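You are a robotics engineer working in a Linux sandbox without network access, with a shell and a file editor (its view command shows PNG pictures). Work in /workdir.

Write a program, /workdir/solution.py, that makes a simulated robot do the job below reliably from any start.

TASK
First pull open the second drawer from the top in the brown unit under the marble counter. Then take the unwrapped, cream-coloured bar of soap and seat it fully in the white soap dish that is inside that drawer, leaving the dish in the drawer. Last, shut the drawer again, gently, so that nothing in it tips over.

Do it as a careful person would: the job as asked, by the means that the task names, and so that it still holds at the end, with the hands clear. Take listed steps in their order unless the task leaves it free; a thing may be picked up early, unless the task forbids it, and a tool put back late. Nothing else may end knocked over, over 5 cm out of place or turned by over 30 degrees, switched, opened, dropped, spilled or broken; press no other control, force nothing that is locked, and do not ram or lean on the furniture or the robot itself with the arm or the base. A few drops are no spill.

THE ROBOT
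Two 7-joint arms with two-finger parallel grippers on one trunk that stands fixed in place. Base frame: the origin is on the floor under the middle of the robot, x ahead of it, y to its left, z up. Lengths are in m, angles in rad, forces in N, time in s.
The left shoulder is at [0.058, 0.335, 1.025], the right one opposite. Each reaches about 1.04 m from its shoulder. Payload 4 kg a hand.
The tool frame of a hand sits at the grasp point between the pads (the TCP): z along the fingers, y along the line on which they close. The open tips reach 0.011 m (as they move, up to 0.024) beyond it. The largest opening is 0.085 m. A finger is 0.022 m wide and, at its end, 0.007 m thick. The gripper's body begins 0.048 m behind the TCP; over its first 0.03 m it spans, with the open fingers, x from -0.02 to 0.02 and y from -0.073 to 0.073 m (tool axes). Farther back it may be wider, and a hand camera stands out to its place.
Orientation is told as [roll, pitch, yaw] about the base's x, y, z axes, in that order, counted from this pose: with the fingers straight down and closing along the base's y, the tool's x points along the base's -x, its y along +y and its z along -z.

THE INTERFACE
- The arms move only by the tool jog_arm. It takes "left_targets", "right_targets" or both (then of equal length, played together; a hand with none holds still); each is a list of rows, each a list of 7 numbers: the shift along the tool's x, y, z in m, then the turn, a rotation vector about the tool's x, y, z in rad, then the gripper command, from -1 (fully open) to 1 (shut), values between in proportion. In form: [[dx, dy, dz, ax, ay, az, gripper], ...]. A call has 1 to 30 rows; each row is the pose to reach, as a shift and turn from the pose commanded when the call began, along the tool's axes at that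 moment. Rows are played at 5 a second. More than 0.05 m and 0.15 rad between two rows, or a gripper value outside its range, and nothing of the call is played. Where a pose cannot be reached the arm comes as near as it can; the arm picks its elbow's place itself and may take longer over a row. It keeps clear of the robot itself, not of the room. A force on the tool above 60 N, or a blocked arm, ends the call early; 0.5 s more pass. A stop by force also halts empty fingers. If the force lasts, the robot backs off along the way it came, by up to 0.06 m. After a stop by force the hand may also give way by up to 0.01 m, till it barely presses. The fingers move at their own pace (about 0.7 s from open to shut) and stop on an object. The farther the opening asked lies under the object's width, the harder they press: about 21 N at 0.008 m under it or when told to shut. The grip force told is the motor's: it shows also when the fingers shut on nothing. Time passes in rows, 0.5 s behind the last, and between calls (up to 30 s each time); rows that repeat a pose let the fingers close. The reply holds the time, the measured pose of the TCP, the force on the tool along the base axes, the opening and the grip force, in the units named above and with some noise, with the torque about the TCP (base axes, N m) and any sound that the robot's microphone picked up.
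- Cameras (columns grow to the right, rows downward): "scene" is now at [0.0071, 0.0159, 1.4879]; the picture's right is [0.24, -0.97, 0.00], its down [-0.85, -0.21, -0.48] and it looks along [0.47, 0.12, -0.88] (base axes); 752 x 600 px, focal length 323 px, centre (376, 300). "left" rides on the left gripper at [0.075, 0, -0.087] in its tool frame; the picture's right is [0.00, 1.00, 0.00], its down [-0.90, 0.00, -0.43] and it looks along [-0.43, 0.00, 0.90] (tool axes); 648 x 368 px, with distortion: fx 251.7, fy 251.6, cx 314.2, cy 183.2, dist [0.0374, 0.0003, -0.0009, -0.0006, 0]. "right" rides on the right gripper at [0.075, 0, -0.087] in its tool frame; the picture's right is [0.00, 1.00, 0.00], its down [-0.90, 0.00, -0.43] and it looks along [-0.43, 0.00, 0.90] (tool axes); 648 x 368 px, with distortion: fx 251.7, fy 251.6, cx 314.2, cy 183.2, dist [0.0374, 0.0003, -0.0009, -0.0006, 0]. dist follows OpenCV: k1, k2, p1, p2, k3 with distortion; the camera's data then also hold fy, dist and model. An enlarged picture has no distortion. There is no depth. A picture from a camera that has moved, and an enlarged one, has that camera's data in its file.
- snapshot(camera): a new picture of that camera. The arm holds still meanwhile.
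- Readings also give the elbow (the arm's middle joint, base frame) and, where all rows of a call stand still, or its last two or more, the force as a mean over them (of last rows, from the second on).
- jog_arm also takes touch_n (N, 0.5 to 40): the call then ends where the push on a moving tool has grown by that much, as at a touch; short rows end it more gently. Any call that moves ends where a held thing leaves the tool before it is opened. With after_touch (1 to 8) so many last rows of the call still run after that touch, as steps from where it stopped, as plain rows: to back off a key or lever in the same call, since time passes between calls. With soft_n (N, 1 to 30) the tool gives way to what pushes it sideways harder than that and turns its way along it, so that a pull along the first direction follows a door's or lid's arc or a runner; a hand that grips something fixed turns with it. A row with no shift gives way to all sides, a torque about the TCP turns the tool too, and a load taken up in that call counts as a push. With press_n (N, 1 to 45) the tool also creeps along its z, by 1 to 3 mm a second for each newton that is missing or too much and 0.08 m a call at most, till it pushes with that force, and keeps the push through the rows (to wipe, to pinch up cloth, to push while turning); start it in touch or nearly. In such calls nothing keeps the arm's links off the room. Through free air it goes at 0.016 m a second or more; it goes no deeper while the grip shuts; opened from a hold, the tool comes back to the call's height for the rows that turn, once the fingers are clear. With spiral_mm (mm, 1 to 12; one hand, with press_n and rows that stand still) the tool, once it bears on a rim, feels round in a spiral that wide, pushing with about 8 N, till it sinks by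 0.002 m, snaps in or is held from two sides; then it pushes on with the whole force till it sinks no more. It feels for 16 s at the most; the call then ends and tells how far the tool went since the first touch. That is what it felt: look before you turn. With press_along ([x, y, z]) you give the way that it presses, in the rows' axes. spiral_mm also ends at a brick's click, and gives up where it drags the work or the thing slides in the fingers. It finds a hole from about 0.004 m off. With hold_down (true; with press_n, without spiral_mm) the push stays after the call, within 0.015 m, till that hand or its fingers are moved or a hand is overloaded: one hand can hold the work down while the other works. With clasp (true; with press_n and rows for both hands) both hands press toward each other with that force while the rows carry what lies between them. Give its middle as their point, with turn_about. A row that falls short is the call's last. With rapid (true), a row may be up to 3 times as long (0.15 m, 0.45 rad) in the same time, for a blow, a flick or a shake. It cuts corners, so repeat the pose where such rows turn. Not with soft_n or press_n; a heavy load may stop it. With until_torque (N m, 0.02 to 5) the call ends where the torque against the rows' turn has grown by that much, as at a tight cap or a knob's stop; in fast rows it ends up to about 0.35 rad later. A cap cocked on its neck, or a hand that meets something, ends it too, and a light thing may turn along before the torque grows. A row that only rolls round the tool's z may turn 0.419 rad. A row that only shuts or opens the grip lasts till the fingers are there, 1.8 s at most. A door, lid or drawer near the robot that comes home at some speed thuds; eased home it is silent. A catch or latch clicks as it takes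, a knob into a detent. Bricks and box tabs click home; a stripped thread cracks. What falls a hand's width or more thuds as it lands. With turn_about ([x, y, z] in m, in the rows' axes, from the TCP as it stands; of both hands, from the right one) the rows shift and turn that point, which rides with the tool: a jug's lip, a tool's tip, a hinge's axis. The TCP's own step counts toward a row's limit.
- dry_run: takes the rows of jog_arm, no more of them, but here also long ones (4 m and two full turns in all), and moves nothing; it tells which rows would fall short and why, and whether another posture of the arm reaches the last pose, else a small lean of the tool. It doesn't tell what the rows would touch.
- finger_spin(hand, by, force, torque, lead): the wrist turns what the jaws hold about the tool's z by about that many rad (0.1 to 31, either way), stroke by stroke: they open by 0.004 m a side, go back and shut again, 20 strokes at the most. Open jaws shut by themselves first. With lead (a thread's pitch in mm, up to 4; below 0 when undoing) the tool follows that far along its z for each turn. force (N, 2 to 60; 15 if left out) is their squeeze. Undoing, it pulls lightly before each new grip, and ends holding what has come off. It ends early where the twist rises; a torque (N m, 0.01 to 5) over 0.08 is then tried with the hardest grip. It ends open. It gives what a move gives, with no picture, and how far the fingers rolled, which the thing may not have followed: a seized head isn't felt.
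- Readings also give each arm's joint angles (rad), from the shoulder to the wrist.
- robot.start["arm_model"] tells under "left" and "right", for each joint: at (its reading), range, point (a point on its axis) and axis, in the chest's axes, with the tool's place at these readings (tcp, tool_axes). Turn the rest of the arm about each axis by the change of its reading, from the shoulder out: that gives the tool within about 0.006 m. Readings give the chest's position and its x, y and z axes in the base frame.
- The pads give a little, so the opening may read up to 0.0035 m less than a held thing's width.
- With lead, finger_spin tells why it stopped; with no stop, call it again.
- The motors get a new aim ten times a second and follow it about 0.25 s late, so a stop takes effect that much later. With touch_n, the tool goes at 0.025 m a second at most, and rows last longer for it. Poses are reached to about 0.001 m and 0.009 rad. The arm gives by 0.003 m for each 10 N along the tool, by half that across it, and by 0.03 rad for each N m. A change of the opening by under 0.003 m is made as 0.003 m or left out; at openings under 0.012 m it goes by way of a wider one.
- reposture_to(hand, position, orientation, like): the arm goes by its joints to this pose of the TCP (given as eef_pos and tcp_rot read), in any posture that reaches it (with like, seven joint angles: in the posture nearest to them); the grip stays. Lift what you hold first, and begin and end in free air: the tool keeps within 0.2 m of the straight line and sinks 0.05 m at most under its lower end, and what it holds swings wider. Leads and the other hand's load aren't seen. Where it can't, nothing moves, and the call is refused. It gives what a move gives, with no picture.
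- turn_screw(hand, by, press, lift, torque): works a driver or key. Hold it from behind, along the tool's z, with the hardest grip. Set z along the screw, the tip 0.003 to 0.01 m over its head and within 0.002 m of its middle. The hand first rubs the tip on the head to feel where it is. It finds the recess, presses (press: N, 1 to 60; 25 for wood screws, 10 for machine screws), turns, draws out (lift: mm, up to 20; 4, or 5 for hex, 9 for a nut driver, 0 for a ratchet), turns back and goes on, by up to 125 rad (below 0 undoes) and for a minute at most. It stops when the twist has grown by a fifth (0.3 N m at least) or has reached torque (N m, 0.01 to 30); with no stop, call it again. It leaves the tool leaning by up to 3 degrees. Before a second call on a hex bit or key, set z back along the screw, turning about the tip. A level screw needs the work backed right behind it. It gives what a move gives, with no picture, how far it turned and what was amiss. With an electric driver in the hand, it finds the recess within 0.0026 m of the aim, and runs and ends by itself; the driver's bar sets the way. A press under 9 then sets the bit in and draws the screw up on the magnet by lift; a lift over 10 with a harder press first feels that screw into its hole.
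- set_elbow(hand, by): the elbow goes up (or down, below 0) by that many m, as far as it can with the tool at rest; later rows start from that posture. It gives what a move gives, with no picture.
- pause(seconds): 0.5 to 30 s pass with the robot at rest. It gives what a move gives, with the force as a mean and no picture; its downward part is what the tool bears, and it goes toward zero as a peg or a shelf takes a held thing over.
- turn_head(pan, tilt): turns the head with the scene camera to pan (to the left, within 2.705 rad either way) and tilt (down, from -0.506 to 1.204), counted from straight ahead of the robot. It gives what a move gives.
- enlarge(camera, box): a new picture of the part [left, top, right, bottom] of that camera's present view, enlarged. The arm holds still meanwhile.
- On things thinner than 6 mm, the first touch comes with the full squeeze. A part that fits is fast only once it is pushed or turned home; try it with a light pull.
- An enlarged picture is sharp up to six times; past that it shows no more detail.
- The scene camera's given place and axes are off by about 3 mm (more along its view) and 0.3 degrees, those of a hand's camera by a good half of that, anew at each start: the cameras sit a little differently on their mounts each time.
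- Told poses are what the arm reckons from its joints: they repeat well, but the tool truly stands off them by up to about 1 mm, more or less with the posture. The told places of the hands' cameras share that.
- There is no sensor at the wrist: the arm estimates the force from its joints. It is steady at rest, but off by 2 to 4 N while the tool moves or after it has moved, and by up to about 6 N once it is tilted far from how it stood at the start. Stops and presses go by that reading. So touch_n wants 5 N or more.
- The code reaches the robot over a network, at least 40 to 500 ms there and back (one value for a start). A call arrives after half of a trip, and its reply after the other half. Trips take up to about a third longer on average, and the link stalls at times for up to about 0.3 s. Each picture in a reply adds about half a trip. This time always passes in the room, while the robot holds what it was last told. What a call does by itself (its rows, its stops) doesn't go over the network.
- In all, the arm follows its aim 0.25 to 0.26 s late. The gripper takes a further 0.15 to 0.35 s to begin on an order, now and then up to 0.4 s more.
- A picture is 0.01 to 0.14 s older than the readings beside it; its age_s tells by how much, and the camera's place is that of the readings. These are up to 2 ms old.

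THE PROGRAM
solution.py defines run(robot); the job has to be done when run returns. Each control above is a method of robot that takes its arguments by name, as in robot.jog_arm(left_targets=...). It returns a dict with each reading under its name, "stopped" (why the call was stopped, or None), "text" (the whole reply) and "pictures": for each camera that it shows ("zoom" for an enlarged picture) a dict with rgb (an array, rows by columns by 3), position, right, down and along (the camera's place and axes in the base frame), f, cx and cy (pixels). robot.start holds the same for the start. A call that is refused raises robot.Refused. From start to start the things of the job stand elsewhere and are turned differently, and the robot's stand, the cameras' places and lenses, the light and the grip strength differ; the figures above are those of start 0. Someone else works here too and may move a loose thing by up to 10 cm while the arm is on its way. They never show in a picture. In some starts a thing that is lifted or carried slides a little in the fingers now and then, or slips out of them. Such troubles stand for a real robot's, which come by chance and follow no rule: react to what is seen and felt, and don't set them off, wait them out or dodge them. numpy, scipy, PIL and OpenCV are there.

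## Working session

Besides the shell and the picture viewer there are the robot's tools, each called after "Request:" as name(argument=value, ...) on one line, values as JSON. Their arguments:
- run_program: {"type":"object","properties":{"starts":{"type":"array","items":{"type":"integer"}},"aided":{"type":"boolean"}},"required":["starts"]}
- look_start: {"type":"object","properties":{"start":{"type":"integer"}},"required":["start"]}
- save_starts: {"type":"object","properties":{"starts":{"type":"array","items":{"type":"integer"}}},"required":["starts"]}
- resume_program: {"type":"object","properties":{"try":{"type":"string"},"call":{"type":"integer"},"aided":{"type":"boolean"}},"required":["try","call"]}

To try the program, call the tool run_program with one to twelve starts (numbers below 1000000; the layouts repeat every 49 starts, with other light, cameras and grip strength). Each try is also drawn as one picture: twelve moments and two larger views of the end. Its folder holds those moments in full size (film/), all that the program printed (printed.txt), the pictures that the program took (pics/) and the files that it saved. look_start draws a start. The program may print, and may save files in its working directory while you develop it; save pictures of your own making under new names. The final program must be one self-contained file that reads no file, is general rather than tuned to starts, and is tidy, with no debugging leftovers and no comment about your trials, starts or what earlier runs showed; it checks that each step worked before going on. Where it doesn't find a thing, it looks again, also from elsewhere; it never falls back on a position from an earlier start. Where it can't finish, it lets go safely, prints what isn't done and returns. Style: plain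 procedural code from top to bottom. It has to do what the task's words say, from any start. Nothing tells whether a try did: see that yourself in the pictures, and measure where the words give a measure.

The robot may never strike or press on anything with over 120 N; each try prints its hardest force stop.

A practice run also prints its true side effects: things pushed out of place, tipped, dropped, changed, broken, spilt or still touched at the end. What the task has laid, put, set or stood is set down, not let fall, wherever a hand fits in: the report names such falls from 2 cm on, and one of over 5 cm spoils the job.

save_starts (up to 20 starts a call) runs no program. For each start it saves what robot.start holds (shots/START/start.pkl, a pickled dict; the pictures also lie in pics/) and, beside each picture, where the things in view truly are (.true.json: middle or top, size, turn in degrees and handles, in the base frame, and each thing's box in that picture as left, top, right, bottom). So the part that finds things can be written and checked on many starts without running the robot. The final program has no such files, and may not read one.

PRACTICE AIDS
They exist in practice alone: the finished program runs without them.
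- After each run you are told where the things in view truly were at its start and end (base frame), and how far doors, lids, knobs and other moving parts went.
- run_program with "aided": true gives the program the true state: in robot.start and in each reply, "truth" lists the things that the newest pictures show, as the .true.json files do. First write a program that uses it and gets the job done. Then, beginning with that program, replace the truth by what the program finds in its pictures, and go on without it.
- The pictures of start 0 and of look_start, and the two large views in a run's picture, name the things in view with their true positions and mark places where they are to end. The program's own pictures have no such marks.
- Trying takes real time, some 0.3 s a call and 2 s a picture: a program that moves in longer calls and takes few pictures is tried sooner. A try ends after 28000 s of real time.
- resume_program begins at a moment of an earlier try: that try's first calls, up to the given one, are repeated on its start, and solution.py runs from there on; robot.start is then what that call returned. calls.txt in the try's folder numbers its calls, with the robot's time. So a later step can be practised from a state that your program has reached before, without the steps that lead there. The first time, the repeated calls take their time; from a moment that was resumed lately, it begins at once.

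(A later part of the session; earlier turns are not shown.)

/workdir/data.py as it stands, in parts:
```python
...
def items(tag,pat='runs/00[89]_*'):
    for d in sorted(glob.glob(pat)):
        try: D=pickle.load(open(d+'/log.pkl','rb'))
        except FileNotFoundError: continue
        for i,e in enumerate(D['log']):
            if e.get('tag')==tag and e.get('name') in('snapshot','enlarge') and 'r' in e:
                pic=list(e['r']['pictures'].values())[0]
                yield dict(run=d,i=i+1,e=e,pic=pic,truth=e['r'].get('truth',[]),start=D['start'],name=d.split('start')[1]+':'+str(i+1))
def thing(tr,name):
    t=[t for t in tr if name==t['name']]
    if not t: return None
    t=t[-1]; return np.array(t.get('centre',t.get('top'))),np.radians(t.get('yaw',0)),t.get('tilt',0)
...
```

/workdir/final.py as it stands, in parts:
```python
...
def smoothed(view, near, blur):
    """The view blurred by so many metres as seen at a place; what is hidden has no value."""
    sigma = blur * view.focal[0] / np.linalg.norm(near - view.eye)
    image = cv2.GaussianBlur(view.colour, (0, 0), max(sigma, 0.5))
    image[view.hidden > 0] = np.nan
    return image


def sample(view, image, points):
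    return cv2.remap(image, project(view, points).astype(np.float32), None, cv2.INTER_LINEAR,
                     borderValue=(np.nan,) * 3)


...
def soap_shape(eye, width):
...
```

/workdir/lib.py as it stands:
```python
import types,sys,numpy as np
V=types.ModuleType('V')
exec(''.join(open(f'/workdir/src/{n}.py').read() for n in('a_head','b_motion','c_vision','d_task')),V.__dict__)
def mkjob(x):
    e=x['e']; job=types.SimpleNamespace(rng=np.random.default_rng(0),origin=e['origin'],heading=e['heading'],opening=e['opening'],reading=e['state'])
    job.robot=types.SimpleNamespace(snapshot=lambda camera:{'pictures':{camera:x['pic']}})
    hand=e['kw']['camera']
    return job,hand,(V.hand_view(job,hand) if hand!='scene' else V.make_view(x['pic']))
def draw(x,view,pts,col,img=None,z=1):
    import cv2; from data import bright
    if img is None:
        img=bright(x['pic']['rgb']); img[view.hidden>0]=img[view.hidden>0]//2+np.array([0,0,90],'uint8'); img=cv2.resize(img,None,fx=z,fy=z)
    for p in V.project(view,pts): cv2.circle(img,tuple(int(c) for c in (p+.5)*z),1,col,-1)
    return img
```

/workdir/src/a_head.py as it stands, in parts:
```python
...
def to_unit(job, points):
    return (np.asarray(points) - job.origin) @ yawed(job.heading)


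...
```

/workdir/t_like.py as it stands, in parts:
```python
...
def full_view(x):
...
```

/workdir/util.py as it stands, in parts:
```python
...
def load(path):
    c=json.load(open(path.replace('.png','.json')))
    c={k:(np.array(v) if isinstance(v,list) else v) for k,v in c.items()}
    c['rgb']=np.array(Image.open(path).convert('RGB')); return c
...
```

```bash
cd /workdir; cat > t_like6.py <<'E'
# cache the samples of all candidates in the drawer
from t_like import *
out=pickle.load(open('cands.pkl','rb')); F=[]; cache={}
for k,c in out.items():
    if c['h']>.7: continue
    if k[0] not in cache: cache={k[0]:pickle.load(open(k[0]+'/log.pkl','rb'))}
    D=cache[k[0]]; e=D['log'][k[1]-1]; x=dict(e=e,pic=list(e['r']['pictures'].values())[0],start=D['start'])
    job,hand,view=full_view(x); d=thing(e['r']['truth'],'bar of soap')
    for f in c['fs']:
        image, eye = V.smoothed(view, f.pos, 0.0015), (view.eye - f.pos) @ f.rot
        edge, around = V.soap_shape(eye, 0.006)[0], V.soap_shape(eye, 0.012)[1]
        *inside, around = V.sample(view, image, f.pos + np.array([edge, 0.7 * edge, 0.3 * edge, around]) @ f.rot.T)
        F.append(dict(name=c['name'],hand=hand,f=f,inside=np.array(inside),around=around,z=d[0][2] if d else None,tilt=d[2] if d else None,u=V.to_unit(job,f.pos)+[job.opening,0,0]))
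pickle.dump(F,open('dcands.pkl','wb'))
E
python3 t_like6.py; python3 - <<'E'
import pickle,numpy as np,warnings; warnings.simplefilter('ignore')
F=pickle.load(open('/workdir/dcands.pkl','rb'))
last=None
for c in F:
    f=c['f']
    if f.err<0.02 and c['name'].startswith('019'):
        d=c['inside'][0]-c['around']; key=(c['name'].split(':')[0],c['hand'][0])
        if key==last and c['hand']=='scene': continue
        last=key
        print(c['name'],c['hand'][0],f"z{c['z']:.3f} t{c['tilt']} e{f.err*1000:.0f} y{np.degrees(f.yerr):.0f} s{f.score:.2f} v{f.seen:.2f}",np.nanmedian(d,0).round(3),np.nanstd(d,0).round(3),np.nanstd(c['inside'].reshape(-1,3),0).round(3))
E
```

```text
019s24:73 s z0.566 t110 e12 y6 s0.71 v1.00 [-0.267 -0.122  0.036] [0.25  0.055 0.019] [0.168 0.019 0.008]
019s25:52 s z0.545 t180 e13 y1 s0.77 v1.00 [-0.133 -0.128  0.034] [0.098 0.038 0.016] [0.176 0.026 0.009]
019s25:88 r z0.545 t180 e10 y3 s0.87 v1.00 [ 0.134 -0.133  0.037] [0.211 0.029 0.011] [0.146 0.023 0.007]
019s25:91 s z0.545 t180 e13 y0 s0.80 v1.00 [-0.132 -0.126  0.035] [0.12  0.037 0.018] [0.182 0.027 0.009]
019s25:154 r z0.545 t180 e10 y2 s0.82 v1.00 [-0.044 -0.133  0.034] [0.239 0.054 0.02 ] [0.151 0.023 0.009]
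019s25:160 s z0.545 t180 e13 y1 s0.78 v1.00 [-0.127 -0.125  0.033] [0.102 0.029 0.013] [0.179 0.025 0.009]
019s25:168 r z0.545 t180 e10 y1 s0.85 v1.00 [ 0.069 -0.12   0.034] [0.242 0.034 0.012] [0.143 0.024 0.007]
019s25:168 r z0.545 t180 e14 y3 s0.61 v1.00 [ 0.043 -0.099  0.025] [0.284 0.065 0.019] [0.242 0.035 0.01 ]
019s25:168 r z0.545 t180 e12 y10 s0.69 v1.00 [ 0.115 -0.093  0.028] [0.328 0.038 0.014] [0.139 0.038 0.009]
019s28:67 s z0.555 t0 e6 y2 s0.81 v1.00 [ 0.273 -0.077  0.016] [0.224 0.055 0.019] [0.135 0.021 0.01 ]
019s29:43 s z0.555 t0 e4 y2 s0.79 v1.00 [ 0.36 -0.06  0.01] [0.21 0.04 0.02] [0.067 0.024 0.012]
019s24:93 r z0.566 t110 e15 y2 s0.53 v1.00 [-0.188 -0.03   0.014] [0.389 0.099 0.026] [0.207 0.062 0.015]
019s24:119 r z0.566 t110 e11 y0 s0.48 v1.00 [ 0.072 -0.049  0.017] [0.33  0.057 0.014] [0.152 0.057 0.013]
019s24:121 r z0.566 t110 e13 y3 s0.52 v1.00 [-0.131 -0.057  0.021] [0.378 0.098 0.021] [0.178 0.058 0.018]
019s24:121 r z0.566 t110 e18 y29 s0.43 v0.98 [-0.115 -0.072  0.017] [0.58  0.064 0.019] [0.261 0.076 0.018]
019s24:129 r z0.566 t110 e12 y17 s0.53 v1.00 [-0.162 -0.094  0.025] [0.353 0.069 0.019] [0.249 0.049 0.013]
019s24:151 r z0.566 t110 e11 y15 s0.54 v1.00 [-0.182 -0.093  0.022] [0.344 0.061 0.019] [0.272 0.05  0.014]
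019s25:64 r z0.545 t180 e12 y15 s0.62 v0.89 [-0.122 -0.116  0.03 ] [0.214 0.05  0.019] [0.156 0.026 0.008]
019s25:112 r z0.545 t180 e13 y6 s0.72 v1.00 [-0.075 -0.129  0.034] [0.152 0.053 0.019] [0.197 0.028 0.011]
019s28:72 l z0.555 t0 e4 y9 s0.73 v1.00 [ 0.388 -0.065 -0.003] [0.476 0.067 0.03 ] [0.219 0.027 0.012]
019s28:72 l z0.555 t0 e15 y4 s0.63 v1.00 [ 0.094 -0.067  0.017] [0.552 0.061 0.027] [0.318 0.027 0.012]
019s28:72 l z0.555 t0 e12 y64 s0.56 v1.00 [ 0.018 -0.061  0.003] [0.45  0.067 0.03 ] [0.344 0.034 0.015]
019s28:72 l z0.555 t0 e15 y1 s0.60 v1.00 [ 0.123 -0.079  0.022] [0.801 0.087 0.038] [0.211 0.019 0.011]
019s28:74 l z0.555 t0 e4 y5 s0.68 v1.00 [ 0.401 -0.083  0.01 ] [0.4   0.06  0.022] [0.142 0.021 0.009]
019s28:74 l z0.555 t0 e7 y3 s0.65 v1.00 [ 0.24  -0.061  0.008] [0.488 0.072 0.025] [0.094 0.019 0.008]
019s28:74 l z0.555 t0 e10 y39 s0.50 v1.00 [ 0.102 -0.035  0.001] [0.463 0.061 0.02 ] [0.308 0.04  0.014]
019s29:48 l z0.555 t0 e1 y2 s0.83 v1.00 [ 0.442 -0.06   0.011] [0.272 0.075 0.027] [0.077 0.039 0.015]
019s29:48 l z0.555 t0 e17 y9 s0.62 v1.00 [ 0.167 -0.017  0.006] [0.573 0.051 0.02 ] [0.224 0.035 0.014]
019s29:48 l z0.555 t0 e14 y47 s0.56 v1.00 [ 0.066 -0.051  0.   ] [0.381 0.066 0.022] [0.237 0.035 0.016]
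019s29:50 l z0.555 t0 e1 y0 s0.81 v1.00 [ 0.376 -0.046  0.011] [0.328 0.085 0.026] [0.116 0.05  0.02 ]
019s29:50 l z0.555 t0 e18 y1 s0.60 v1.00 [ 0.139 -0.01  -0.002] [0.589 0.063 0.024] [0.238 0.046 0.021]
019s29:50 l z0.555 t0 e13 y51 s0.50 v1.00 [ 0.079 -0.039  0.012] [0.283 0.06  0.021] [0.26  0.054 0.02 ]
019s29:50 l z0.555 t0 e16 y45 s0.46 v0.97 [-0.071 -0.03   0.009] [0.448 0.068 0.023] [0.233 0.049 0.023]
019s29:80 l z0.555 t0 e6 y1 s0.84 v1.00 [ 0.234 -0.074  0.019] [0.297 0.063 0.023] [0.086 0.031 0.013]
019s29:80 l z0.555 t0 e17 y65 s0.56 v1.00 [-0.093 -0.066  0.01 ] [0.36  0.048 0.017] [0.237 0.036 0.015]
019s29:80 l z0.555 t0 e15 y48 s0.46 v1.00 [ 0.195 -0.019  0.006] [0.479 0.055 0.024] [0.245 0.031 0.014]
019s29:82 l z0.555 t0 e3 y4 s0.80 v1.00 [ 0.486 -0.068  0.014] [0.339 0.065 0.025] [0.063 0.03  0.013]
019s29:82 l z0.555 t0 e20 y14 s0.60 v1.00 [-0.019 -0.041  0.009] [0.507 0.055 0.021] [0.294 0.04  0.016]
019s29:82 l z0.555 t0 e16 y84 s0.50 v1.00 [-0.084 -0.057  0.003] [0.448 0.077 0.027] [0.287 0.043 0.019]
019s29:82 l z0.555 t0 e17 y72 s0.52 v0.94 [-0.05  -0.04   0.005] [0.332 0.049 0.016] [0.226 0.038 0.015]
019s29:110 r z0.555 t0 e3 y0 s0.83 v1.00 [ 0.542 -0.047  0.021] [0.16  0.061 0.022] [0.067 0.03  0.011]
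019s29:110 r z0.555 t0 e19 y10 s0.61 v1.00 [ 0.043 -0.018  0.001] [0.556 0.047 0.022] [0.234 0.035 0.013]
019s29:110 r z0.555 t0 e12 y39 s0.48 v1.00 [ 0.173 -0.006 -0.001] [0.47  0.05  0.019] [0.293 0.037 0.013]
019s29:112 r z0.555 t0 e2 y1 s0.80 v1.00 [ 0.414 -0.053  0.008] [0.256 0.076 0.025] [0.091 0.041 0.016]
019s29:112 r z0.555 t0 e19 y17 s0.56 v1.00 [-0.003 -0.006 -0.003] [0.579 0.057 0.021] [0.257 0.043 0.017]
019s29:112 r z0.555 t0 e12 y64 s0.52 v1.00 [ 0.033 -0.055  0.002] [0.429 0.064 0.025] [0.29  0.042 0.017]
019s29:138 l z0.555 t0 e3 y3 s0.83 v1.00 [ 0.422 -0.102  0.036] [0.181 0.053 0.022] [0.052 0.024 0.01 ]
019s29:138 l z0.555 t0 e12 y31 s0.55 v1.00 [ 0.107 -0.033  0.01 ] [0.441 0.061 0.03 ] [0.267 0.029 0.012]
019s29:138 l z0.555 t0 e15 y73 s0.49 v1.00 [-0.172 -0.028  0.012] [0.43  0.055 0.026] [0.309 0.031 0.013]
019s29:140 l z0.555 t0 e2 y4 s0.80 v1.00 [ 0.362 -0.1    0.035] [0.225 0.052 0.02 ] [0.052 0.022 0.009]
019s29:140 l z0.555 t0 e11 y5 s0.45 v1.00 [ 0.378 -0.08   0.029] [0.539 0.057 0.02 ] [0.119 0.027 0.009]
019s29:140 l z0.555 t0 e16 y2 s0.45 v1.00 [ 0.069 -0.023  0.008] [0.489 0.048 0.024] [0.31  0.027 0.01 ]
019s29:140 l z0.555 t0 e16 y63 s0.45 v1.00 [ 0.012 -0.037  0.012] [0.394 0.057 0.026] [0.294 0.029 0.012]
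019s29:140 l z0.555 t0 e11 y49 s0.45 v1.00 [ 0.419 -0.043  0.012] [0.412 0.053 0.02 ] [0.239 0.038 0.017]
019s24:92 r z0.566 t110 e15 y4 s0.51 v1.00 [-0.193 -0.036  0.01 ] [0.375 0.096 0.026] [0.204 0.062 0.015]
019s24:92 r z0.566 t110 e13 y3 s0.47 v1.00 [-0.1  -0.06  0.02] [0.299 0.062 0.016] [0.264 0.067 0.016]
019s24:118 r z0.566 t110 e11 y5 s0.48 v1.00 [ 0.06  -0.049  0.017] [0.344 0.053 0.013] [0.151 0.054 0.014]
019s24:118 r z0.566 t110 e15 y33 s0.39 v1.00 [-0.063 -0.052  0.012] [0.394 0.054 0.015] [0.182 0.072 0.017]
019s24:118 r z0.566 t110 e18 y62 s0.39 v1.00 [-0.135 -0.023  0.008] [0.321 0.051 0.014] [0.272 0.085 0.019]
019s24:128 r z0.566 t110 e11 y16 s0.53 v1.00 [-0.179 -0.1    0.025] [0.349 0.067 0.017] [0.258 0.048 0.012]
019s24:150 r z0.566 t110 e12 y16 s0.56 v1.00 [-0.192 -0.099  0.023] [0.354 0.064 0.019] [0.275 0.049 0.013]
019s24:150 r z0.566 t110 e16 y28 s0.38 v1.00 [-0.073 -0.057  0.011] [0.33  0.045 0.015] [0.265 0.075 0.019]
019s25:63 r z0.545 t180 e12 y29 s0.67 v0.88 [-0.142 -0.099  0.028] [0.254 0.053 0.019] [0.187 0.03  0.008]
019s25:63 r z0.545 t180 e17 y82 s0.53 v0.83 [ 0.037 -0.033  0.007] [0.434 0.076 0.023] [0.29  0.059 0.018]
019s25:71 r z0.545 t180 e14 y10 s0.65 v0.86 [-0.149 -0.118  0.032] [0.176 0.057 0.021] [0.38  0.036 0.014]
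019s25:71 r z0.545 t180 e15 y45 s0.48 v0.70 [-0.122 -0.115  0.034] [0.145 0.07  0.025] [0.452 0.067 0.022]
019s25:95 r z0.545 t180 e14 y7 s0.64 v0.84 [-0.176 -0.122  0.033] [0.166 0.059 0.021] [0.43  0.047 0.017]
019s25:95 r z0.545 t180 e11 y54 s0.78 v0.42 [-0.146 -0.138  0.04 ] [0.171 0.013 0.007] [0.617 0.051 0.019]
019s25:95 r z0.545 t180 e12 y37 s0.52 v0.70 [-0.148 -0.108  0.03 ] [0.275 0.06  0.021] [0.573 0.065 0.021]
019s25:95 r z0.545 t180 e13 y72 s0.76 v0.44 [-0.167 -0.131  0.039] [0.131 0.035 0.012] [0.562 0.067 0.02 ]
019s25:111 r z0.545 t180 e13 y5 s0.71 v1.00 [-0.062 -0.13   0.035] [0.146 0.056 0.019] [0.195 0.029 0.011]
019s25:111 r z0.545 t180 e11 y6 s0.54 v1.00 [-0.037 -0.12   0.03 ] [0.16  0.047 0.014] [0.138 0.04  0.01 ]
019s25:111 r z0.545 t180 e16 y71 s0.41 v1.00 [-0.011 -0.054  0.013] [0.145 0.07  0.022] [0.125 0.062 0.015]
019s25:111 r z0.545 t180 e15 y67 s0.44 v1.00 [-0.051 -0.047  0.017] [0.218 0.079 0.021] [0.116 0.058 0.015]
019s25:123 r z0.545 t180 e11 y24 s0.72 v0.78 [-0.147 -0.134  0.036] [0.205 0.043 0.016] [0.42  0.033 0.012]
019s25:123 r z0.545 t180 e17 y17 s0.48 v0.84 [-0.007 -0.102  0.029] [0.128 0.069 0.023] [0.381 0.036 0.016]
019s25:123 r z0.545 t180 e16 y64 s0.50 v0.72 [-0.144 -0.072  0.024] [0.116 0.061 0.021] [0.362 0.063 0.02 ]
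019s25:139 r z0.545 t180 e12 y22 s0.71 v0.83 [-0.153 -0.117  0.035] [0.209 0.046 0.017] [0.423 0.028 0.01 ]
019s25:139 r z0.545 t180 e16 y77 s0.53 v0.69 [-0.172 -0.069  0.021] [0.204 0.058 0.021] [0.376 0.06  0.018]
019s25:139 r z0.545 t180 e20 y17 s0.45 v0.86 [-0.014 -0.058  0.021] [0.152 0.064 0.02 ] [0.4   0.031 0.014]
019s28:71 l z0.555 t0 e4 y4 s0.76 v1.00 [ 0.318 -0.072  0.008] [0.307 0.055 0.019] [0.047 0.014 0.006]
019s28:71 l z0.555 t0 e16 y4 s0.59 v1.00 [ 0.04  -0.038  0.011] [0.589 0.082 0.03 ] [0.327 0.031 0.011]
019s28:71 l z0.555 t0 e16 y2 s0.59 v1.00 [-0.185 -0.08   0.033] [0.783 0.096 0.039] [0.229 0.025 0.013]
019s28:71 l z0.555 t0 e8 y34 s0.50 v1.00 [ 0.426 -0.012 -0.   ] [0.493 0.071 0.025] [0.252 0.04  0.017]
019s28:90 l z0.555 t0 e3 y1 s0.82 v1.00 [ 0.51  -0.012 -0.006] [0.235 0.058 0.018] [0.07  0.015 0.006]
019s28:90 l z0.555 t0 e7 y19 s0.65 v1.00 [ 0.501 -0.054 -0.004] [0.616 0.086 0.032] [0.262 0.023 0.01 ]
019s28:90 l z0.555 t0 e18 y3 s0.53 v1.00 [-0.214 -0.037  0.004] [0.655 0.114 0.041] [0.365 0.036 0.017]
019s28:90 l z0.555 t0 e20 y5 s0.48 v1.00 [-0.597 -0.063  0.029] [0.789 0.099 0.041] [0.318 0.032 0.013]
019s28:90 l z0.555 t0 e10 y30 s0.55 v1.00 [ 0.233 -0.017 -0.006] [0.567 0.072 0.03 ] [0.409 0.035 0.015]
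019s29:47 l z0.555 t0 e3 y4 s0.84 v1.00 [ 0.397 -0.058  0.013] [0.257 0.071 0.027] [0.07  0.037 0.016]
019s29:47 l z0.555 t0 e12 y3 s0.62 v1.00 [ 0.271 -0.032  0.01 ] [0.554 0.067 0.03 ] [0.229 0.037 0.018]
019s29:47 l z0.555 t0 e14 y49 s0.55 v1.00 [ 0.057 -0.056  0.004] [0.366 0.064 0.021] [0.234 0.034 0.015]
019s29:47 l z0.555 t0 e20 y14 s0.47 v1.00 [ 0.006  0.002 -0.003] [0.359 0.064 0.02 ] [0.227 0.047 0.019]
019s29:47 l z0.555 t0 e14 y48 s0.44 v1.00 [-0.076 -0.011 -0.003] [0.404 0.057 0.02 ] [0.219 0.047 0.019]
019s29:72 l z0.555 t0 e3 y1 s0.85 v1.00 [ 0.406 -0.068  0.014] [0.238 0.071 0.023] [0.065 0.033 0.012]
019s29:72 l z0.555 t0 e16 y4 s0.60 v1.00 [ 0.176 -0.019  0.006] [0.593 0.055 0.022] [0.249 0.035 0.014]
019s29:72 l z0.555 t0 e13 y51 s0.48 v1.00 [-0.001 -0.011 -0.001] [0.461 0.056 0.018] [0.265 0.043 0.015]
019s29:72 l z0.555 t0 e20 y24 s0.45 v1.00 [ 0.015 -0.007  0.006] [0.442 0.064 0.02 ] [0.258 0.039 0.014]
019s29:72 l z0.555 t0 e16 y24 s0.44 v1.00 [-0.26  -0.044  0.007] [0.524 0.044 0.025] [0.335 0.039 0.016]
019s29:79 l z0.555 t0 e6 y1 s0.83 v1.00 [ 0.266 -0.081  0.021] [0.297 0.061 0.023] [0.089 0.031 0.013]
019s29:79 l z0.555 t0 e17 y66 s0.58 v1.00 [-0.09  -0.066  0.011] [0.351 0.048 0.017] [0.236 0.036 0.015]
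019s29:79 l z0.555 t0 e16 y65 s0.44 v1.00 [-0.018 -0.016  0.001] [0.472 0.049 0.022] [0.259 0.036 0.014]
019s29:98 l z0.555 t0 e3 y0 s0.82 v1.00 [ 0.391 -0.075  0.022] [0.277 0.056 0.022] [0.062 0.026 0.011]
019s29:98 l z0.555 t0 e14 y48 s0.53 v1.00 [-0.001 -0.044  0.016] [0.414 0.04  0.019] [0.26  0.026 0.012]
019s29:98 l z0.555 t0 e11 y47 s0.50 v1.00 [ 0.348 -0.026  0.015] [0.465 0.052 0.021] [0.25  0.031 0.012]
019s29:109 r z0.555 t0 e3 y0 s0.84 v1.00 [ 0.536 -0.052  0.017] [0.153 0.062 0.022] [0.067 0.03  0.011]
019s29:109 r z0.555 t0 e19 y7 s0.61 v1.00 [ 0.071 -0.019  0.006] [0.55  0.053 0.025] [0.23  0.036 0.014]
019s29:109 r z0.555 t0 e15 y48 s0.53 v1.00 [ 0.222 -0.055  0.013] [0.375 0.065 0.022] [0.255 0.034 0.014]
019s29:109 r z0.555 t0 e14 y46 s0.45 v1.00 [-0.025 -0.007 -0.003] [0.442 0.044 0.017] [0.273 0.039 0.015]
019s29:128 r z0.555 t0 e2 y1 s0.84 v1.00 [ 0.433 -0.058  0.023] [0.138 0.052 0.02 ] [0.056 0.025 0.009]
019s29:128 r z0.555 t0 e10 y82 s0.55 v1.00 [-0.412 -0.041  0.008] [0.482 0.054 0.024] [0.346 0.031 0.014]
019s29:128 r z0.555 t0 e14 y88 s0.60 v1.00 [-0.355 -0.016  0.002] [0.388 0.049 0.023] [0.326 0.037 0.016]
019s29:128 r z0.555 t0 e6 y18 s0.66 v1.00 [ 0.428 -0.082  0.026] [0.527 0.047 0.017] [0.256 0.025 0.009]
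019s29:128 r z0.555 t0 e14 y16 s0.52 v1.00 [-0.058 -0.    -0.004] [0.545 0.036 0.015] [0.361 0.032 0.014]
019s29:137 l z0.555 t0 e3 y4 s0.83 v1.00 [ 0.417 -0.1    0.04 ] [0.192 0.053 0.023] [0.052 0.024 0.01 ]
019s29:137 l z0.555 t0 e19 y21 s0.52 v1.00 [ 0.043 -0.071  0.027] [0.483 0.055 0.022] [0.223 0.031 0.011]
019s29:137 l z0.555 t0 e8 y44 s0.56 v1.00 [ 0.181 -0.054  0.023] [0.391 0.057 0.021] [0.312 0.035 0.016]
019s29:137 l z0.555 t0 e12 y77 s0.52 v1.00 [-0.272 -0.042  0.009] [0.422 0.058 0.026] [0.315 0.031 0.014]
019s29:137 l z0.555 t0 e13 y26 s0.56 v1.00 [ 0.111 -0.018  0.009] [0.472 0.068 0.032] [0.276 0.031 0.013]
019s29:156 l z0.555 t0 e5 y1 s0.84 v1.00 [ 0.331 -0.077  0.03 ] [0.272 0.078 0.029] [0.083 0.032 0.013]
019s29:156 l z0.555 t0 e13 y90 s0.58 v1.00 [-0.415 -0.042  0.008] [0.38  0.053 0.028] [0.312 0.031 0.015]
019s29:156 l z0.555 t0 e8 y7 s0.62 v1.00 [ 0.629 -0.06   0.021] [0.671 0.054 0.019] [0.276 0.022 0.012]
019s29:156 l z0.555 t0 e10 y45 s0.55 v1.00 [ 0.067 -0.073  0.025] [0.424 0.064 0.034] [0.318 0.03  0.014]
019s29:156 l z0.555 t0 e14 y51 s0.53 v1.00 [-0.013 -0.003 -0.002] [0.516 0.078 0.033] [0.337 0.035 0.016]
019s29:156 l z0.555 t0 e20 y62 s0.45 v1.00 [ 0.166 -0.006  0.002] [0.415 0.065 0.027] [0.283 0.042 0.018]
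019s30:63 s z0.545 t169 e10 y0 s0.85 v1.00 [ 0.047 -0.057  0.011] [0.107 0.049 0.017] [0.148 0.022 0.01 ]
019s35:52 s z0.561 t16 e13 y14 s0.76 v1.00 [ 0.175 -0.101  0.03 ] [0.172 0.046 0.019] [0.134 0.024 0.011]
019s35:57 l z0.561 t16 e6 y4 s0.73 v1.00 [ 0.369 -0.105  0.035] [0.177 0.049 0.017] [0.048 0.023 0.009]
019s35:57 l z0.561 t16 e14 y24 s0.58 v1.00 [ 0.055 -0.079  0.026] [0.516 0.085 0.03 ] [0.299 0.04  0.015]
019s35:57 l z0.561 t16 e19 y66 s0.49 v1.00 [ 0.147 -0.019  0.012] [0.346 0.155 0.092] [0.305 0.05  0.02 ]
019s35:59 l z0.561 t16 e7 y6 s0.63 v1.00 [ 0.314 -0.111  0.036] [0.215 0.056 0.018] [0.071 0.031 0.01 ]
019s35:59 l z0.561 t16 e14 y26 s0.53 v1.00 [-0.031 -0.106  0.029] [0.582 0.1   0.03 ] [0.357 0.041 0.013]
019s35:71 l z0.561 t16 e7 y3 s0.79 v1.00 [ 0.253 -0.111  0.034] [0.235 0.049 0.022] [0.09  0.029 0.01 ]
019s35:71 l z0.561 t16 e15 y86 s0.57 v1.00 [ 0.04  -0.026  0.008] [0.318 0.063 0.027] [0.26  0.052 0.019]
019s35:71 l z0.561 t16 e9 y87 s0.59 v1.00 [ 0.097 -0.053  0.026] [0.368 0.068 0.029] [0.341 0.053 0.018]
019s35:71 l z0.561 t16 e17 y73 s0.52 v1.00 [-0.023 -0.024  0.008] [0.39  0.089 0.033] [0.323 0.056 0.02 ]
019s35:73 l z0.561 t16 e7 y6 s0.69 v1.00 [ 0.197 -0.099  0.031] [0.183 0.053 0.021] [0.1   0.026 0.009]
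019s35:73 l z0.561 t16 e17 y50 s0.48 v1.00 [ 0.194 -0.019  0.011] [0.334 0.139 0.077] [0.303 0.046 0.018]
019s35:73 l z0.561 t16 e18 y42 s0.46 v1.00 [ 0.072 -0.064  0.02 ] [0.383 0.067 0.025] [0.201 0.034 0.01 ]
019s35:85 l z0.561 t16 e8 y5 s0.80 v1.00 [ 0.257 -0.075  0.032] [0.351 0.048 0.018] [0.094 0.027 0.01 ]
019s35:85 l z0.561 t16 e13 y71 s0.59 v1.00 [ 0.031 -0.046  0.01 ] [0.411 0.056 0.024] [0.353 0.05  0.017]
019s35:85 l z0.561 t16 e12 y76 s0.60 v1.00 [ 0.011 -0.022  0.003] [0.436 0.055 0.024] [0.387 0.051 0.018]
019s35:98 l z0.561 t16 e8 y2 s0.74 v1.00 [ 0.348 -0.11   0.035] [0.206 0.036 0.014] [0.05  0.021 0.008]
019s35:98 l z0.561 t16 e9 y33 s0.60 v1.00 [ 0.154 -0.094  0.025] [0.466 0.057 0.025] [0.263 0.029 0.013]
019s35:110 r z0.561 t16 e8 y8 s0.76 v1.00 [ 0.292 -0.094  0.032] [0.301 0.05  0.018] [0.08  0.025 0.008]
019s35:110 r z0.561 t16 e17 y90 s0.58 v1.00 [ 0.049 -0.009  0.002] [0.315 0.064 0.026] [0.275 0.051 0.018]
019s35:110 r z0.561 t16 e13 y38 s0.59 v1.00 [ 0.186 -0.046  0.013] [0.351 0.091 0.036] [0.245 0.046 0.017]
019s35:110 r z0.561 t16 e14 y69 s0.46 v1.00 [ 0.01  -0.032  0.014] [0.39  0.087 0.032] [0.314 0.055 0.018]
019s35:110 r z0.561 t16 e19 y13 s0.48 v1.00 [ 0.119 -0.085  0.03 ] [0.417 0.078 0.028] [0.16  0.033 0.011]
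019s35:124 l z0.561 t16 e6 y5 s0.76 v1.00 [ 0.371 -0.102  0.035] [0.171 0.038 0.014] [0.042 0.019 0.006]
019s35:124 l z0.561 t16 e18 y6 s0.57 v1.00 [ 0.145 -0.078  0.029] [0.416 0.077 0.032] [0.192 0.033 0.012]
019s35:124 l z0.561 t16 e10 y39 s0.53 v1.00 [ 0.237 -0.084  0.02 ] [0.386 0.07  0.026] [0.274 0.028 0.012]
019s35:124 l z0.561 t16 e18 y67 s0.50 v1.00 [ 0.154 -0.021  0.009] [0.334 0.172 0.101] [0.307 0.047 0.019]
019s35:138 r z0.561 t16 e7 y0 s0.80 v1.00 [ 0.289 -0.117  0.037] [0.23  0.047 0.02 ] [0.083 0.025 0.009]
019s35:138 r z0.561 t16 e15 y83 s0.60 v1.00 [ 0.067 -0.022  0.004] [0.35  0.067 0.023] [0.295 0.049 0.017]
019s35:138 r z0.561 t16 e15 y85 s0.53 v1.00 [-0.01  -0.025  0.008] [0.393 0.082 0.029] [0.331 0.052 0.018]
019s35:140 r z0.561 t16 e6 y0 s0.67 v1.00 [ 0.212 -0.097  0.031] [0.187 0.05  0.018] [0.086 0.025 0.009]
019s35:140 r z0.561 t16 e18 y71 s0.53 v0.97 [ 0.214 -0.029  0.009] [0.323 0.161 0.093] [0.324 0.058 0.02 ]
019s35:140 r z0.561 t16 e16 y9 s0.52 v1.00 [ 0.279 -0.078  0.024] [0.411 0.069 0.021] [0.126 0.03  0.01 ]
019s35:140 r z0.561 t16 e19 y82 s0.47 v1.00 [ 0.041 -0.007  0.001] [0.305 0.122 0.064] [0.282 0.055 0.019]
019s35:56 l z0.561 t16 e6 y4 s0.75 v1.00 [ 0.364 -0.103  0.032] [0.171 0.046 0.017] [0.047 0.022 0.008]
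019s35:56 l z0.561 t16 e8 y25 s0.57 v1.00 [ 0.207 -0.105  0.029] [0.397 0.063 0.024] [0.232 0.032 0.01 ]
019s35:56 l z0.561 t16 e16 y90 s0.52 v1.00 [ 0.029 -0.027  0.01 ] [0.426 0.098 0.056] [0.423 0.052 0.018]
019s35:56 l z0.561 t16 e11 y20 s0.61 v1.00 [ 0.29  -0.074  0.027] [0.559 0.063 0.022] [0.305 0.022 0.009]
019s35:70 l z0.561 t16 e7 y2 s0.80 v1.00 [ 0.269 -0.111  0.035] [0.225 0.048 0.021] [0.092 0.028 0.011]
019s35:70 l z0.561 t16 e16 y83 s0.54 v1.00 [ 0.026 -0.028  0.006] [0.329 0.064 0.027] [0.256 0.051 0.018]
019s35:70 l z0.561 t16 e17 y84 s0.53 v1.00 [-0.007 -0.027  0.006] [0.377 0.09  0.036] [0.323 0.056 0.022]
019s35:70 l z0.561 t16 e17 y72 s0.46 v1.00 [-0.002 -0.029  0.008] [0.311 0.048 0.02 ] [0.351 0.043 0.016]
019s35:84 l z0.561 t16 e8 y6 s0.80 v1.00 [ 0.259 -0.075  0.027] [0.344 0.05  0.02 ] [0.098 0.027 0.01 ]
019s35:84 l z0.561 t16 e8 y88 s0.57 v1.00 [ 0.155 -0.055  0.022] [0.486 0.063 0.025] [0.379 0.046 0.016]
019s35:84 l z0.561 t16 e11 y55 s0.58 v1.00 [ 0.047 -0.069  0.02 ] [0.404 0.064 0.025] [0.362 0.047 0.018]
019s35:84 l z0.561 t16 e18 y65 s0.55 v1.00 [ 0.177 -0.033  0.018] [0.313 0.134 0.083] [0.255 0.046 0.018]
019s35:84 l z0.561 t16 e11 y37 s0.50 v1.00 [ 0.118 -0.035  0.01 ] [0.415 0.067 0.024] [0.252 0.041 0.014]
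019s35:97 l z0.561 t16 e6 y4 s0.76 v1.00 [ 0.361 -0.114  0.036] [0.185 0.035 0.015] [0.045 0.02  0.008]
019s35:97 l z0.561 t16 e8 y6 s0.61 v1.00 [ 0.343 -0.107  0.034] [0.183 0.04  0.02 ] [0.071 0.02  0.009]
019s35:97 l z0.561 t16 e15 y73 s0.55 v1.00 [-0.056 -0.023  0.007] [0.36  0.066 0.027] [0.346 0.043 0.018]
019s35:97 l z0.561 t16 e17 y4 s0.51 v1.00 [ 0.28  -0.052  0.028] [0.356 0.054 0.02 ] [0.103 0.027 0.01 ]
019s35:109 r z0.561 t16 e8 y7 s0.78 v1.00 [ 0.296 -0.092  0.031] [0.293 0.046 0.017] [0.073 0.023 0.008]
019s35:109 r z0.561 t16 e17 y87 s0.59 v1.00 [ 0.043 -0.001 -0.001] [0.319 0.061 0.027] [0.287 0.049 0.016]
019s35:109 r z0.561 t16 e18 y70 s0.55 v1.00 [ 0.184 -0.027  0.006] [0.319 0.158 0.096] [0.28  0.054 0.02 ]
019s35:109 r z0.561 t16 e10 y86 s0.60 v1.00 [ 0.118 -0.061  0.017] [0.388 0.071 0.027] [0.351 0.049 0.015]
019s35:109 r z0.561 t16 e17 y76 s0.52 v1.00 [-0.008 -0.023  0.011] [0.382 0.089 0.028] [0.315 0.054 0.017]
019s35:109 r z0.561 t16 e19 y6 s0.52 v1.00 [ 0.223 -0.087  0.028] [0.437 0.064 0.023] [0.138 0.03  0.009]
019s35:109 r z0.561 t16 e19 y83 s0.49 v1.00 [ 0.256 -0.023  0.011] [0.368 0.147 0.094] [0.282 0.058 0.023]
019s35:123 l z0.561 t16 e7 y2 s0.73 v1.00 [ 0.37  -0.109  0.033] [0.196 0.041 0.013] [0.047 0.022 0.008]
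019s35:123 l z0.561 t16 e9 y22 s0.59 v1.00 [ 0.245 -0.103  0.034] [0.33  0.05  0.019] [0.177 0.027 0.011]
019s35:123 l z0.561 t16 e19 y66 s0.48 v1.00 [ 0.15  -0.017  0.01 ] [0.351 0.18  0.104] [0.305 0.049 0.018]
019s35:123 l z0.561 t16 e15 y72 s0.54 v1.00 [ 0.012 -0.019  0.008] [0.316 0.065 0.027] [0.317 0.047 0.017]
019s35:123 l z0.561 t16 e18 y37 s0.45 v1.00 [ 0.005 -0.039  0.017] [0.504 0.053 0.018] [0.298 0.03  0.011]
019s35:137 r z0.561 t16 e7 y2 s0.77 v1.00 [ 0.262 -0.106  0.036] [0.238 0.048 0.021] [0.085 0.025 0.009]
019s35:137 r z0.561 t16 e14 y79 s0.59 v1.00 [ 0.054 -0.029  0.007] [0.361 0.072 0.025] [0.306 0.048 0.017]
019s35:137 r z0.561 t16 e16 y84 s0.49 v1.00 [-0.011 -0.022  0.008] [0.385 0.09  0.031] [0.34  0.056 0.018]
019s35:156 r z0.555 t0 e3 y1 s0.82 v1.00 [ 0.54  -0.062  0.017] [0.225 0.076 0.023] [0.054 0.023 0.01 ]
019s35:156 r z0.555 t0 e20 y69 s0.61 v1.00 [-0.373 -0.02   0.002] [0.45  0.07  0.029] [0.306 0.051 0.019]
019s35:156 r z0.555 t0 e18 y28 s0.56 v1.00 [-0.044 -0.016  0.011] [0.551 0.057 0.02 ] [0.335 0.038 0.014]
019s35:156 r z0.555 t0 e12 y85 s0.56 v1.00 [-0.323 -0.012  0.005] [0.528 0.075 0.024] [0.368 0.036 0.014]
019s35:156 r z0.555 t0 e10 y32 s0.61 v1.00 [ 0.109 -0.082  0.022] [0.519 0.06  0.02 ] [0.313 0.024 0.013]
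019s35:156 r z0.555 t0 e16 y7 s0.52 v1.00 [-0.184 -0.024  0.004] [0.47  0.062 0.029] [0.295 0.052 0.019]
```

```bash
cd /workdir; cat > t_like7.py <<'E'
import pickle,numpy as np,warnings,collections; warnings.simplefilter('ignore')
F=pickle.load(open('/workdir/dcands.pkl','rb'))
def L(c,tints,un=0.12,ul=9):
    f=c['f']; d=c['inside'][0]-c['around']; seen=np.isfinite(d[:,0])
    if seen.sum()<16: return 0
    sd=np.nanstd(c['inside'].reshape(-1,3),0); u=(sd[1:].sum()/un)**2+(sd[0]/ul)**2
    return f.score*f.seen*max(np.exp(-((((d[seen]-t)/s)**2).sum(1)+u)/2).mean() for t,s in tints)
def ev(tints,**k):
    P=collections.defaultdict(list)
    for c in F: P[c['name']].append((L(c,tints,**k),c))
    g=collections.defaultdict(list); b=[]; wrong=[]
    for n,l in P.items():
        t=[v for v,c in l if c['f'].err<0.016 and c['f'].yerr<0.3]; c0=l[0][1]
        if t and c0['tilt']!=110: g['floor' if c0['z']<0.55 else 'dish'].append((max(t),n))
        v,c=max(((v,c) for v,c in l if c['f'].err>0.03),key=lambda x:x[0],default=(0,c0)); b.append((v,n,c['u'][:2].round(2).tolist()))
        if t and max(t)<max(v for v,c in l) and c0['tilt']!=110: wrong.append(n)
    b.sort(reverse=True)
    print(tints,k,'\n  ',{k:([f'{v:.2f} {n}' for v,n in sorted(x)[:3]],round(np.median([v for v,n in x]),2)) for k,x in g.items()},'\n   false',[f'{v:.2f} {n} {u}' for v,n,u in b[:4]],'wrong',len(wrong))
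if __name__=='__main__':
    A=((0.4,-0.07,0.015),(0.25,0.06,0.04))
    ev([A])
    ev([((0.22,-0.09,0.025),(0.4,0.06,0.03))])
    ev([((0.25,-0.09,0.025),(0.4,0.06,0.04))],ul=0.3)
    ev([A,((0,-0.11,0.03),(0.2,0.05,0.03))])
    ev([A,((0,-0.11,0.03),(0.2,0.05,0.03))],ul=0.4)
E
python3 t_like7.py
```

```text
[((0.4, -0.07, 0.015), (0.25, 0.06, 0.04))] {} 
   {'dish': (['0.20 019s28:72', '0.21 019s28:74', '0.21 008s0:36'], np.float64(0.32)), 'floor': (['0.05 019s25:95', '0.06 019s25:52', '0.07 019s25:71'], np.float64(0.09))} 
   false ['0.21 019s25:68 [0.14, 0.06]', '0.20 019s25:52 [0.13, 0.06]', '0.20 019s25:160 [0.13, 0.06]', '0.20 019s25:108 [0.13, 0.06]'] wrong 18
[((0.22, -0.09, 0.025), (0.4, 0.06, 0.03))] {} 
   {'dish': (['0.18 019s28:72', '0.19 009s17:79', '0.25 019s28:90'], np.float64(0.38)), 'floor': (['0.19 019s25:95', '0.22 019s25:71', '0.28 019s25:64'], np.float64(0.37))} 
   false ['0.37 019s25:160 [0.13, 0.06]', '0.37 019s25:108 [0.13, 0.06]', '0.35 019s25:120 [0.13, 0.06]', '0.35 019s25:91 [0.13, 0.06]'] wrong 2
[((0.25, -0.09, 0.025), (0.4, 0.06, 0.04))] {'ul': 0.3} 
   {'dish': (['0.17 019s28:72', '0.22 009s17:79', '0.25 019s28:74'], np.float64(0.39)), 'floor': (['0.07 019s25:95', '0.10 019s25:71', '0.23 019s25:111'], np.float64(0.31))} 
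   false ['0.36 019s25:160 [0.13, 0.06]', '0.35 019s25:108 [0.13, 0.06]', '0.34 019s25:120 [0.13, 0.06]', '0.34 019s25:91 [0.13, 0.06]'] wrong 9
[((0.4, -0.07, 0.015), (0.25, 0.06, 0.04)), ((0, -0.11, 0.03), (0.2, 0.05, 0.03))] {} 
   {'dish': (['0.20 019s28:72', '0.21 019s28:74', '0.23 008s0:36'], np.float64(0.32)), 'floor': (['0.18 019s25:95', '0.21 019s25:71', '0.24 019s30:78'], np.float64(0.42))} 
   false ['0.26 019s25:160 [0.13, 0.06]', '0.26 019s25:91 [0.13, 0.06]', '0.26 019s25:120 [0.13, 0.06]', '0.25 014s26:40 [0.19, 0.07]'] wrong 0
[((0.4, -0.07, 0.015), (0.25, 0.06, 0.04)), ((0, -0.11, 0.03), (0.2, 0.05, 0.03))] {'ul': 0.4} 
   {'dish': (['0.18 019s28:72', '0.20 019s28:74', '0.23 019s29:50'], np.float64(0.31)), 'floor': (['0.10 019s25:95', '0.13 019s25:71', '0.22 019s30:78'], np.float64(0.38))} 
   false ['0.26 019s25:160 [0.13, 0.06]', '0.26 019s25:91 [0.13, 0.06]', '0.25 019s25:120 [0.13, 0.06]', '0.25 014s26:40 [0.19, 0.07]'] wrong 0
```

```bash
cd /workdir; python3 - <<'E'
s=open('t_like6.py').read()
s=s.replace("    if c['h']>.7: continue\n","")
s=s.replace("        F.append(dict(","""        pts=f.pos + np.array([k*edge for k in(1,0.8,0.6,0.4,0.2)]) @ f.rot.T
        rough={(a,b):V.sample(view,(V.smoothed(view,f.pos,a)-V.smoothed(view,f.pos,b)),pts)[...,0] for a,b in((0.0015,0.004),(0.001,0.003),(0.001,0.002))}
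        F.append(dict(rough=rough,h=c['h'],""")
s=s.replace("    for f in c['fs']:\n","    for f in c['fs']:\n        if f.score*f.seen<0.3: continue\n")
open('t_like6.py','w').write(s)
E
time python3 t_like6.py; cat > t_like8.py <<'E'
from t_like7 import *
A=((0.4,-0.07,0.015),(0.25,0.06,0.04)); B=((0,-0.11,0.03),(0.2,0.05,0.03)); C=((0.17, 0.16, -0.035), (0.35, 0.07, 0.04))
for grp,T in(('D',[A,B]),('C',[C])):
  G=[c for c in F if (c['h']<.7)==(grp=='D')]
  for c in G: c['L']=L(c,T)
  for key in G[0]['rough']:
   for rings in(slice(0,5),slice(1,5)):
    for hand in('scene','hand'):
        H=[c for c in G if (c['hand']=='scene')==(hand=='scene')]
        r=lambda c:np.nanmean(np.abs(c['rough'][key][rings]))*1000
        t=[r(c) for c in H if c['f'].err<0.014 and c['f'].yerr<0.2 and c['L']>0.17]; b=[r(c) for c in H if c['f'].err>0.03 and c['L']>0.1]
        print(grp,key,rings.start,hand,len(t),np.percentile(t,[10,50,90,100]).round(0),len(b),np.percentile(b or [0],[0,10,50,90]).round(0))
E
python3 t_like8.py
```

```text
D (0.0015, 0.004) 0 scene 43 [14. 17. 21. 30.] 83 [28. 31. 35. 54.]
D (0.0015, 0.004) 0 hand 59 [16. 23. 27. 80.] 52 [23. 29. 35. 43.]
D (0.0015, 0.004) 1 scene 43 [11. 12. 13. 16.] 83 [22. 29. 34. 56.]
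D (0.0015, 0.004) 1 hand 59 [ 9. 11. 13. 84.] 52 [22. 26. 34. 47.]
D (0.001, 0.003) 0 scene 43 [13. 15. 16. 22.] 83 [27. 32. 37. 50.]
D (0.001, 0.003) 0 hand 59 [13. 15. 19. 68.] 52 [20. 30. 37. 44.]
D (0.001, 0.003) 1 scene 43 [ 8. 11. 13. 13.] 83 [24. 30. 35. 51.]
D (0.001, 0.003) 1 hand 59 [ 8. 10. 12. 69.] 52 [20. 29. 37. 48.]
D (0.001, 0.002) 0 scene 43 [ 7.  9. 10. 11.] 83 [16. 20. 22. 27.]
D (0.001, 0.002) 0 hand 59 [ 6.  7.  9. 35.] 52 [11. 18. 22. 25.]
D (0.001, 0.002) 1 scene 43 [4. 7. 9. 9.] 83 [15. 18. 22. 28.]
D (0.001, 0.002) 1 hand 59 [ 5.  6.  7. 34.] 52 [11. 17. 22. 28.]
C (0.0015, 0.004) 0 scene 54 [14. 20. 30. 33.] 79 [ 4.  7. 10. 20.]
C (0.0015, 0.004) 0 hand 59 [14. 21. 38. 46.] 1 [17. 17. 17. 17.]
C (0.0015, 0.004) 1 scene 54 [11. 15. 27. 31.] 79 [ 4.  7.  9. 21.]
C (0.0015, 0.004) 1 hand 59 [10. 15. 35. 41.] 1 [17. 17. 17. 17.]
C (0.001, 0.003) 0 scene 54 [11. 15. 22. 26.] 79 [ 5.  8. 12. 18.]
C (0.001, 0.003) 0 hand 59 [11. 16. 28. 32.] 1 [16. 16. 16. 16.]
C (0.001, 0.003) 1 scene 54 [ 9. 12. 21. 23.] 79 [ 4.  7. 11. 19.]
C (0.001, 0.003) 1 hand 59 [ 9. 12. 26. 29.] 1 [16. 16. 16. 16.]
C (0.001, 0.002) 0 scene 54 [ 5.  8. 11. 14.] 79 [ 3.  5.  8. 10.]
C (0.001, 0.002) 0 hand 59 [ 6.  8. 14. 16.] 1 [9. 9. 9. 9.]
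C (0.001, 0.002) 1 scene 54 [ 5.  6. 11. 11.] 79 [ 3.  5.  7. 11.]
C (0.001, 0.002) 1 hand 59 [ 5.  6. 13. 15.] 1 [9. 9. 9. 9.]
real	1m26.937s
user	1m26.422s
sys	0m0.684s
```

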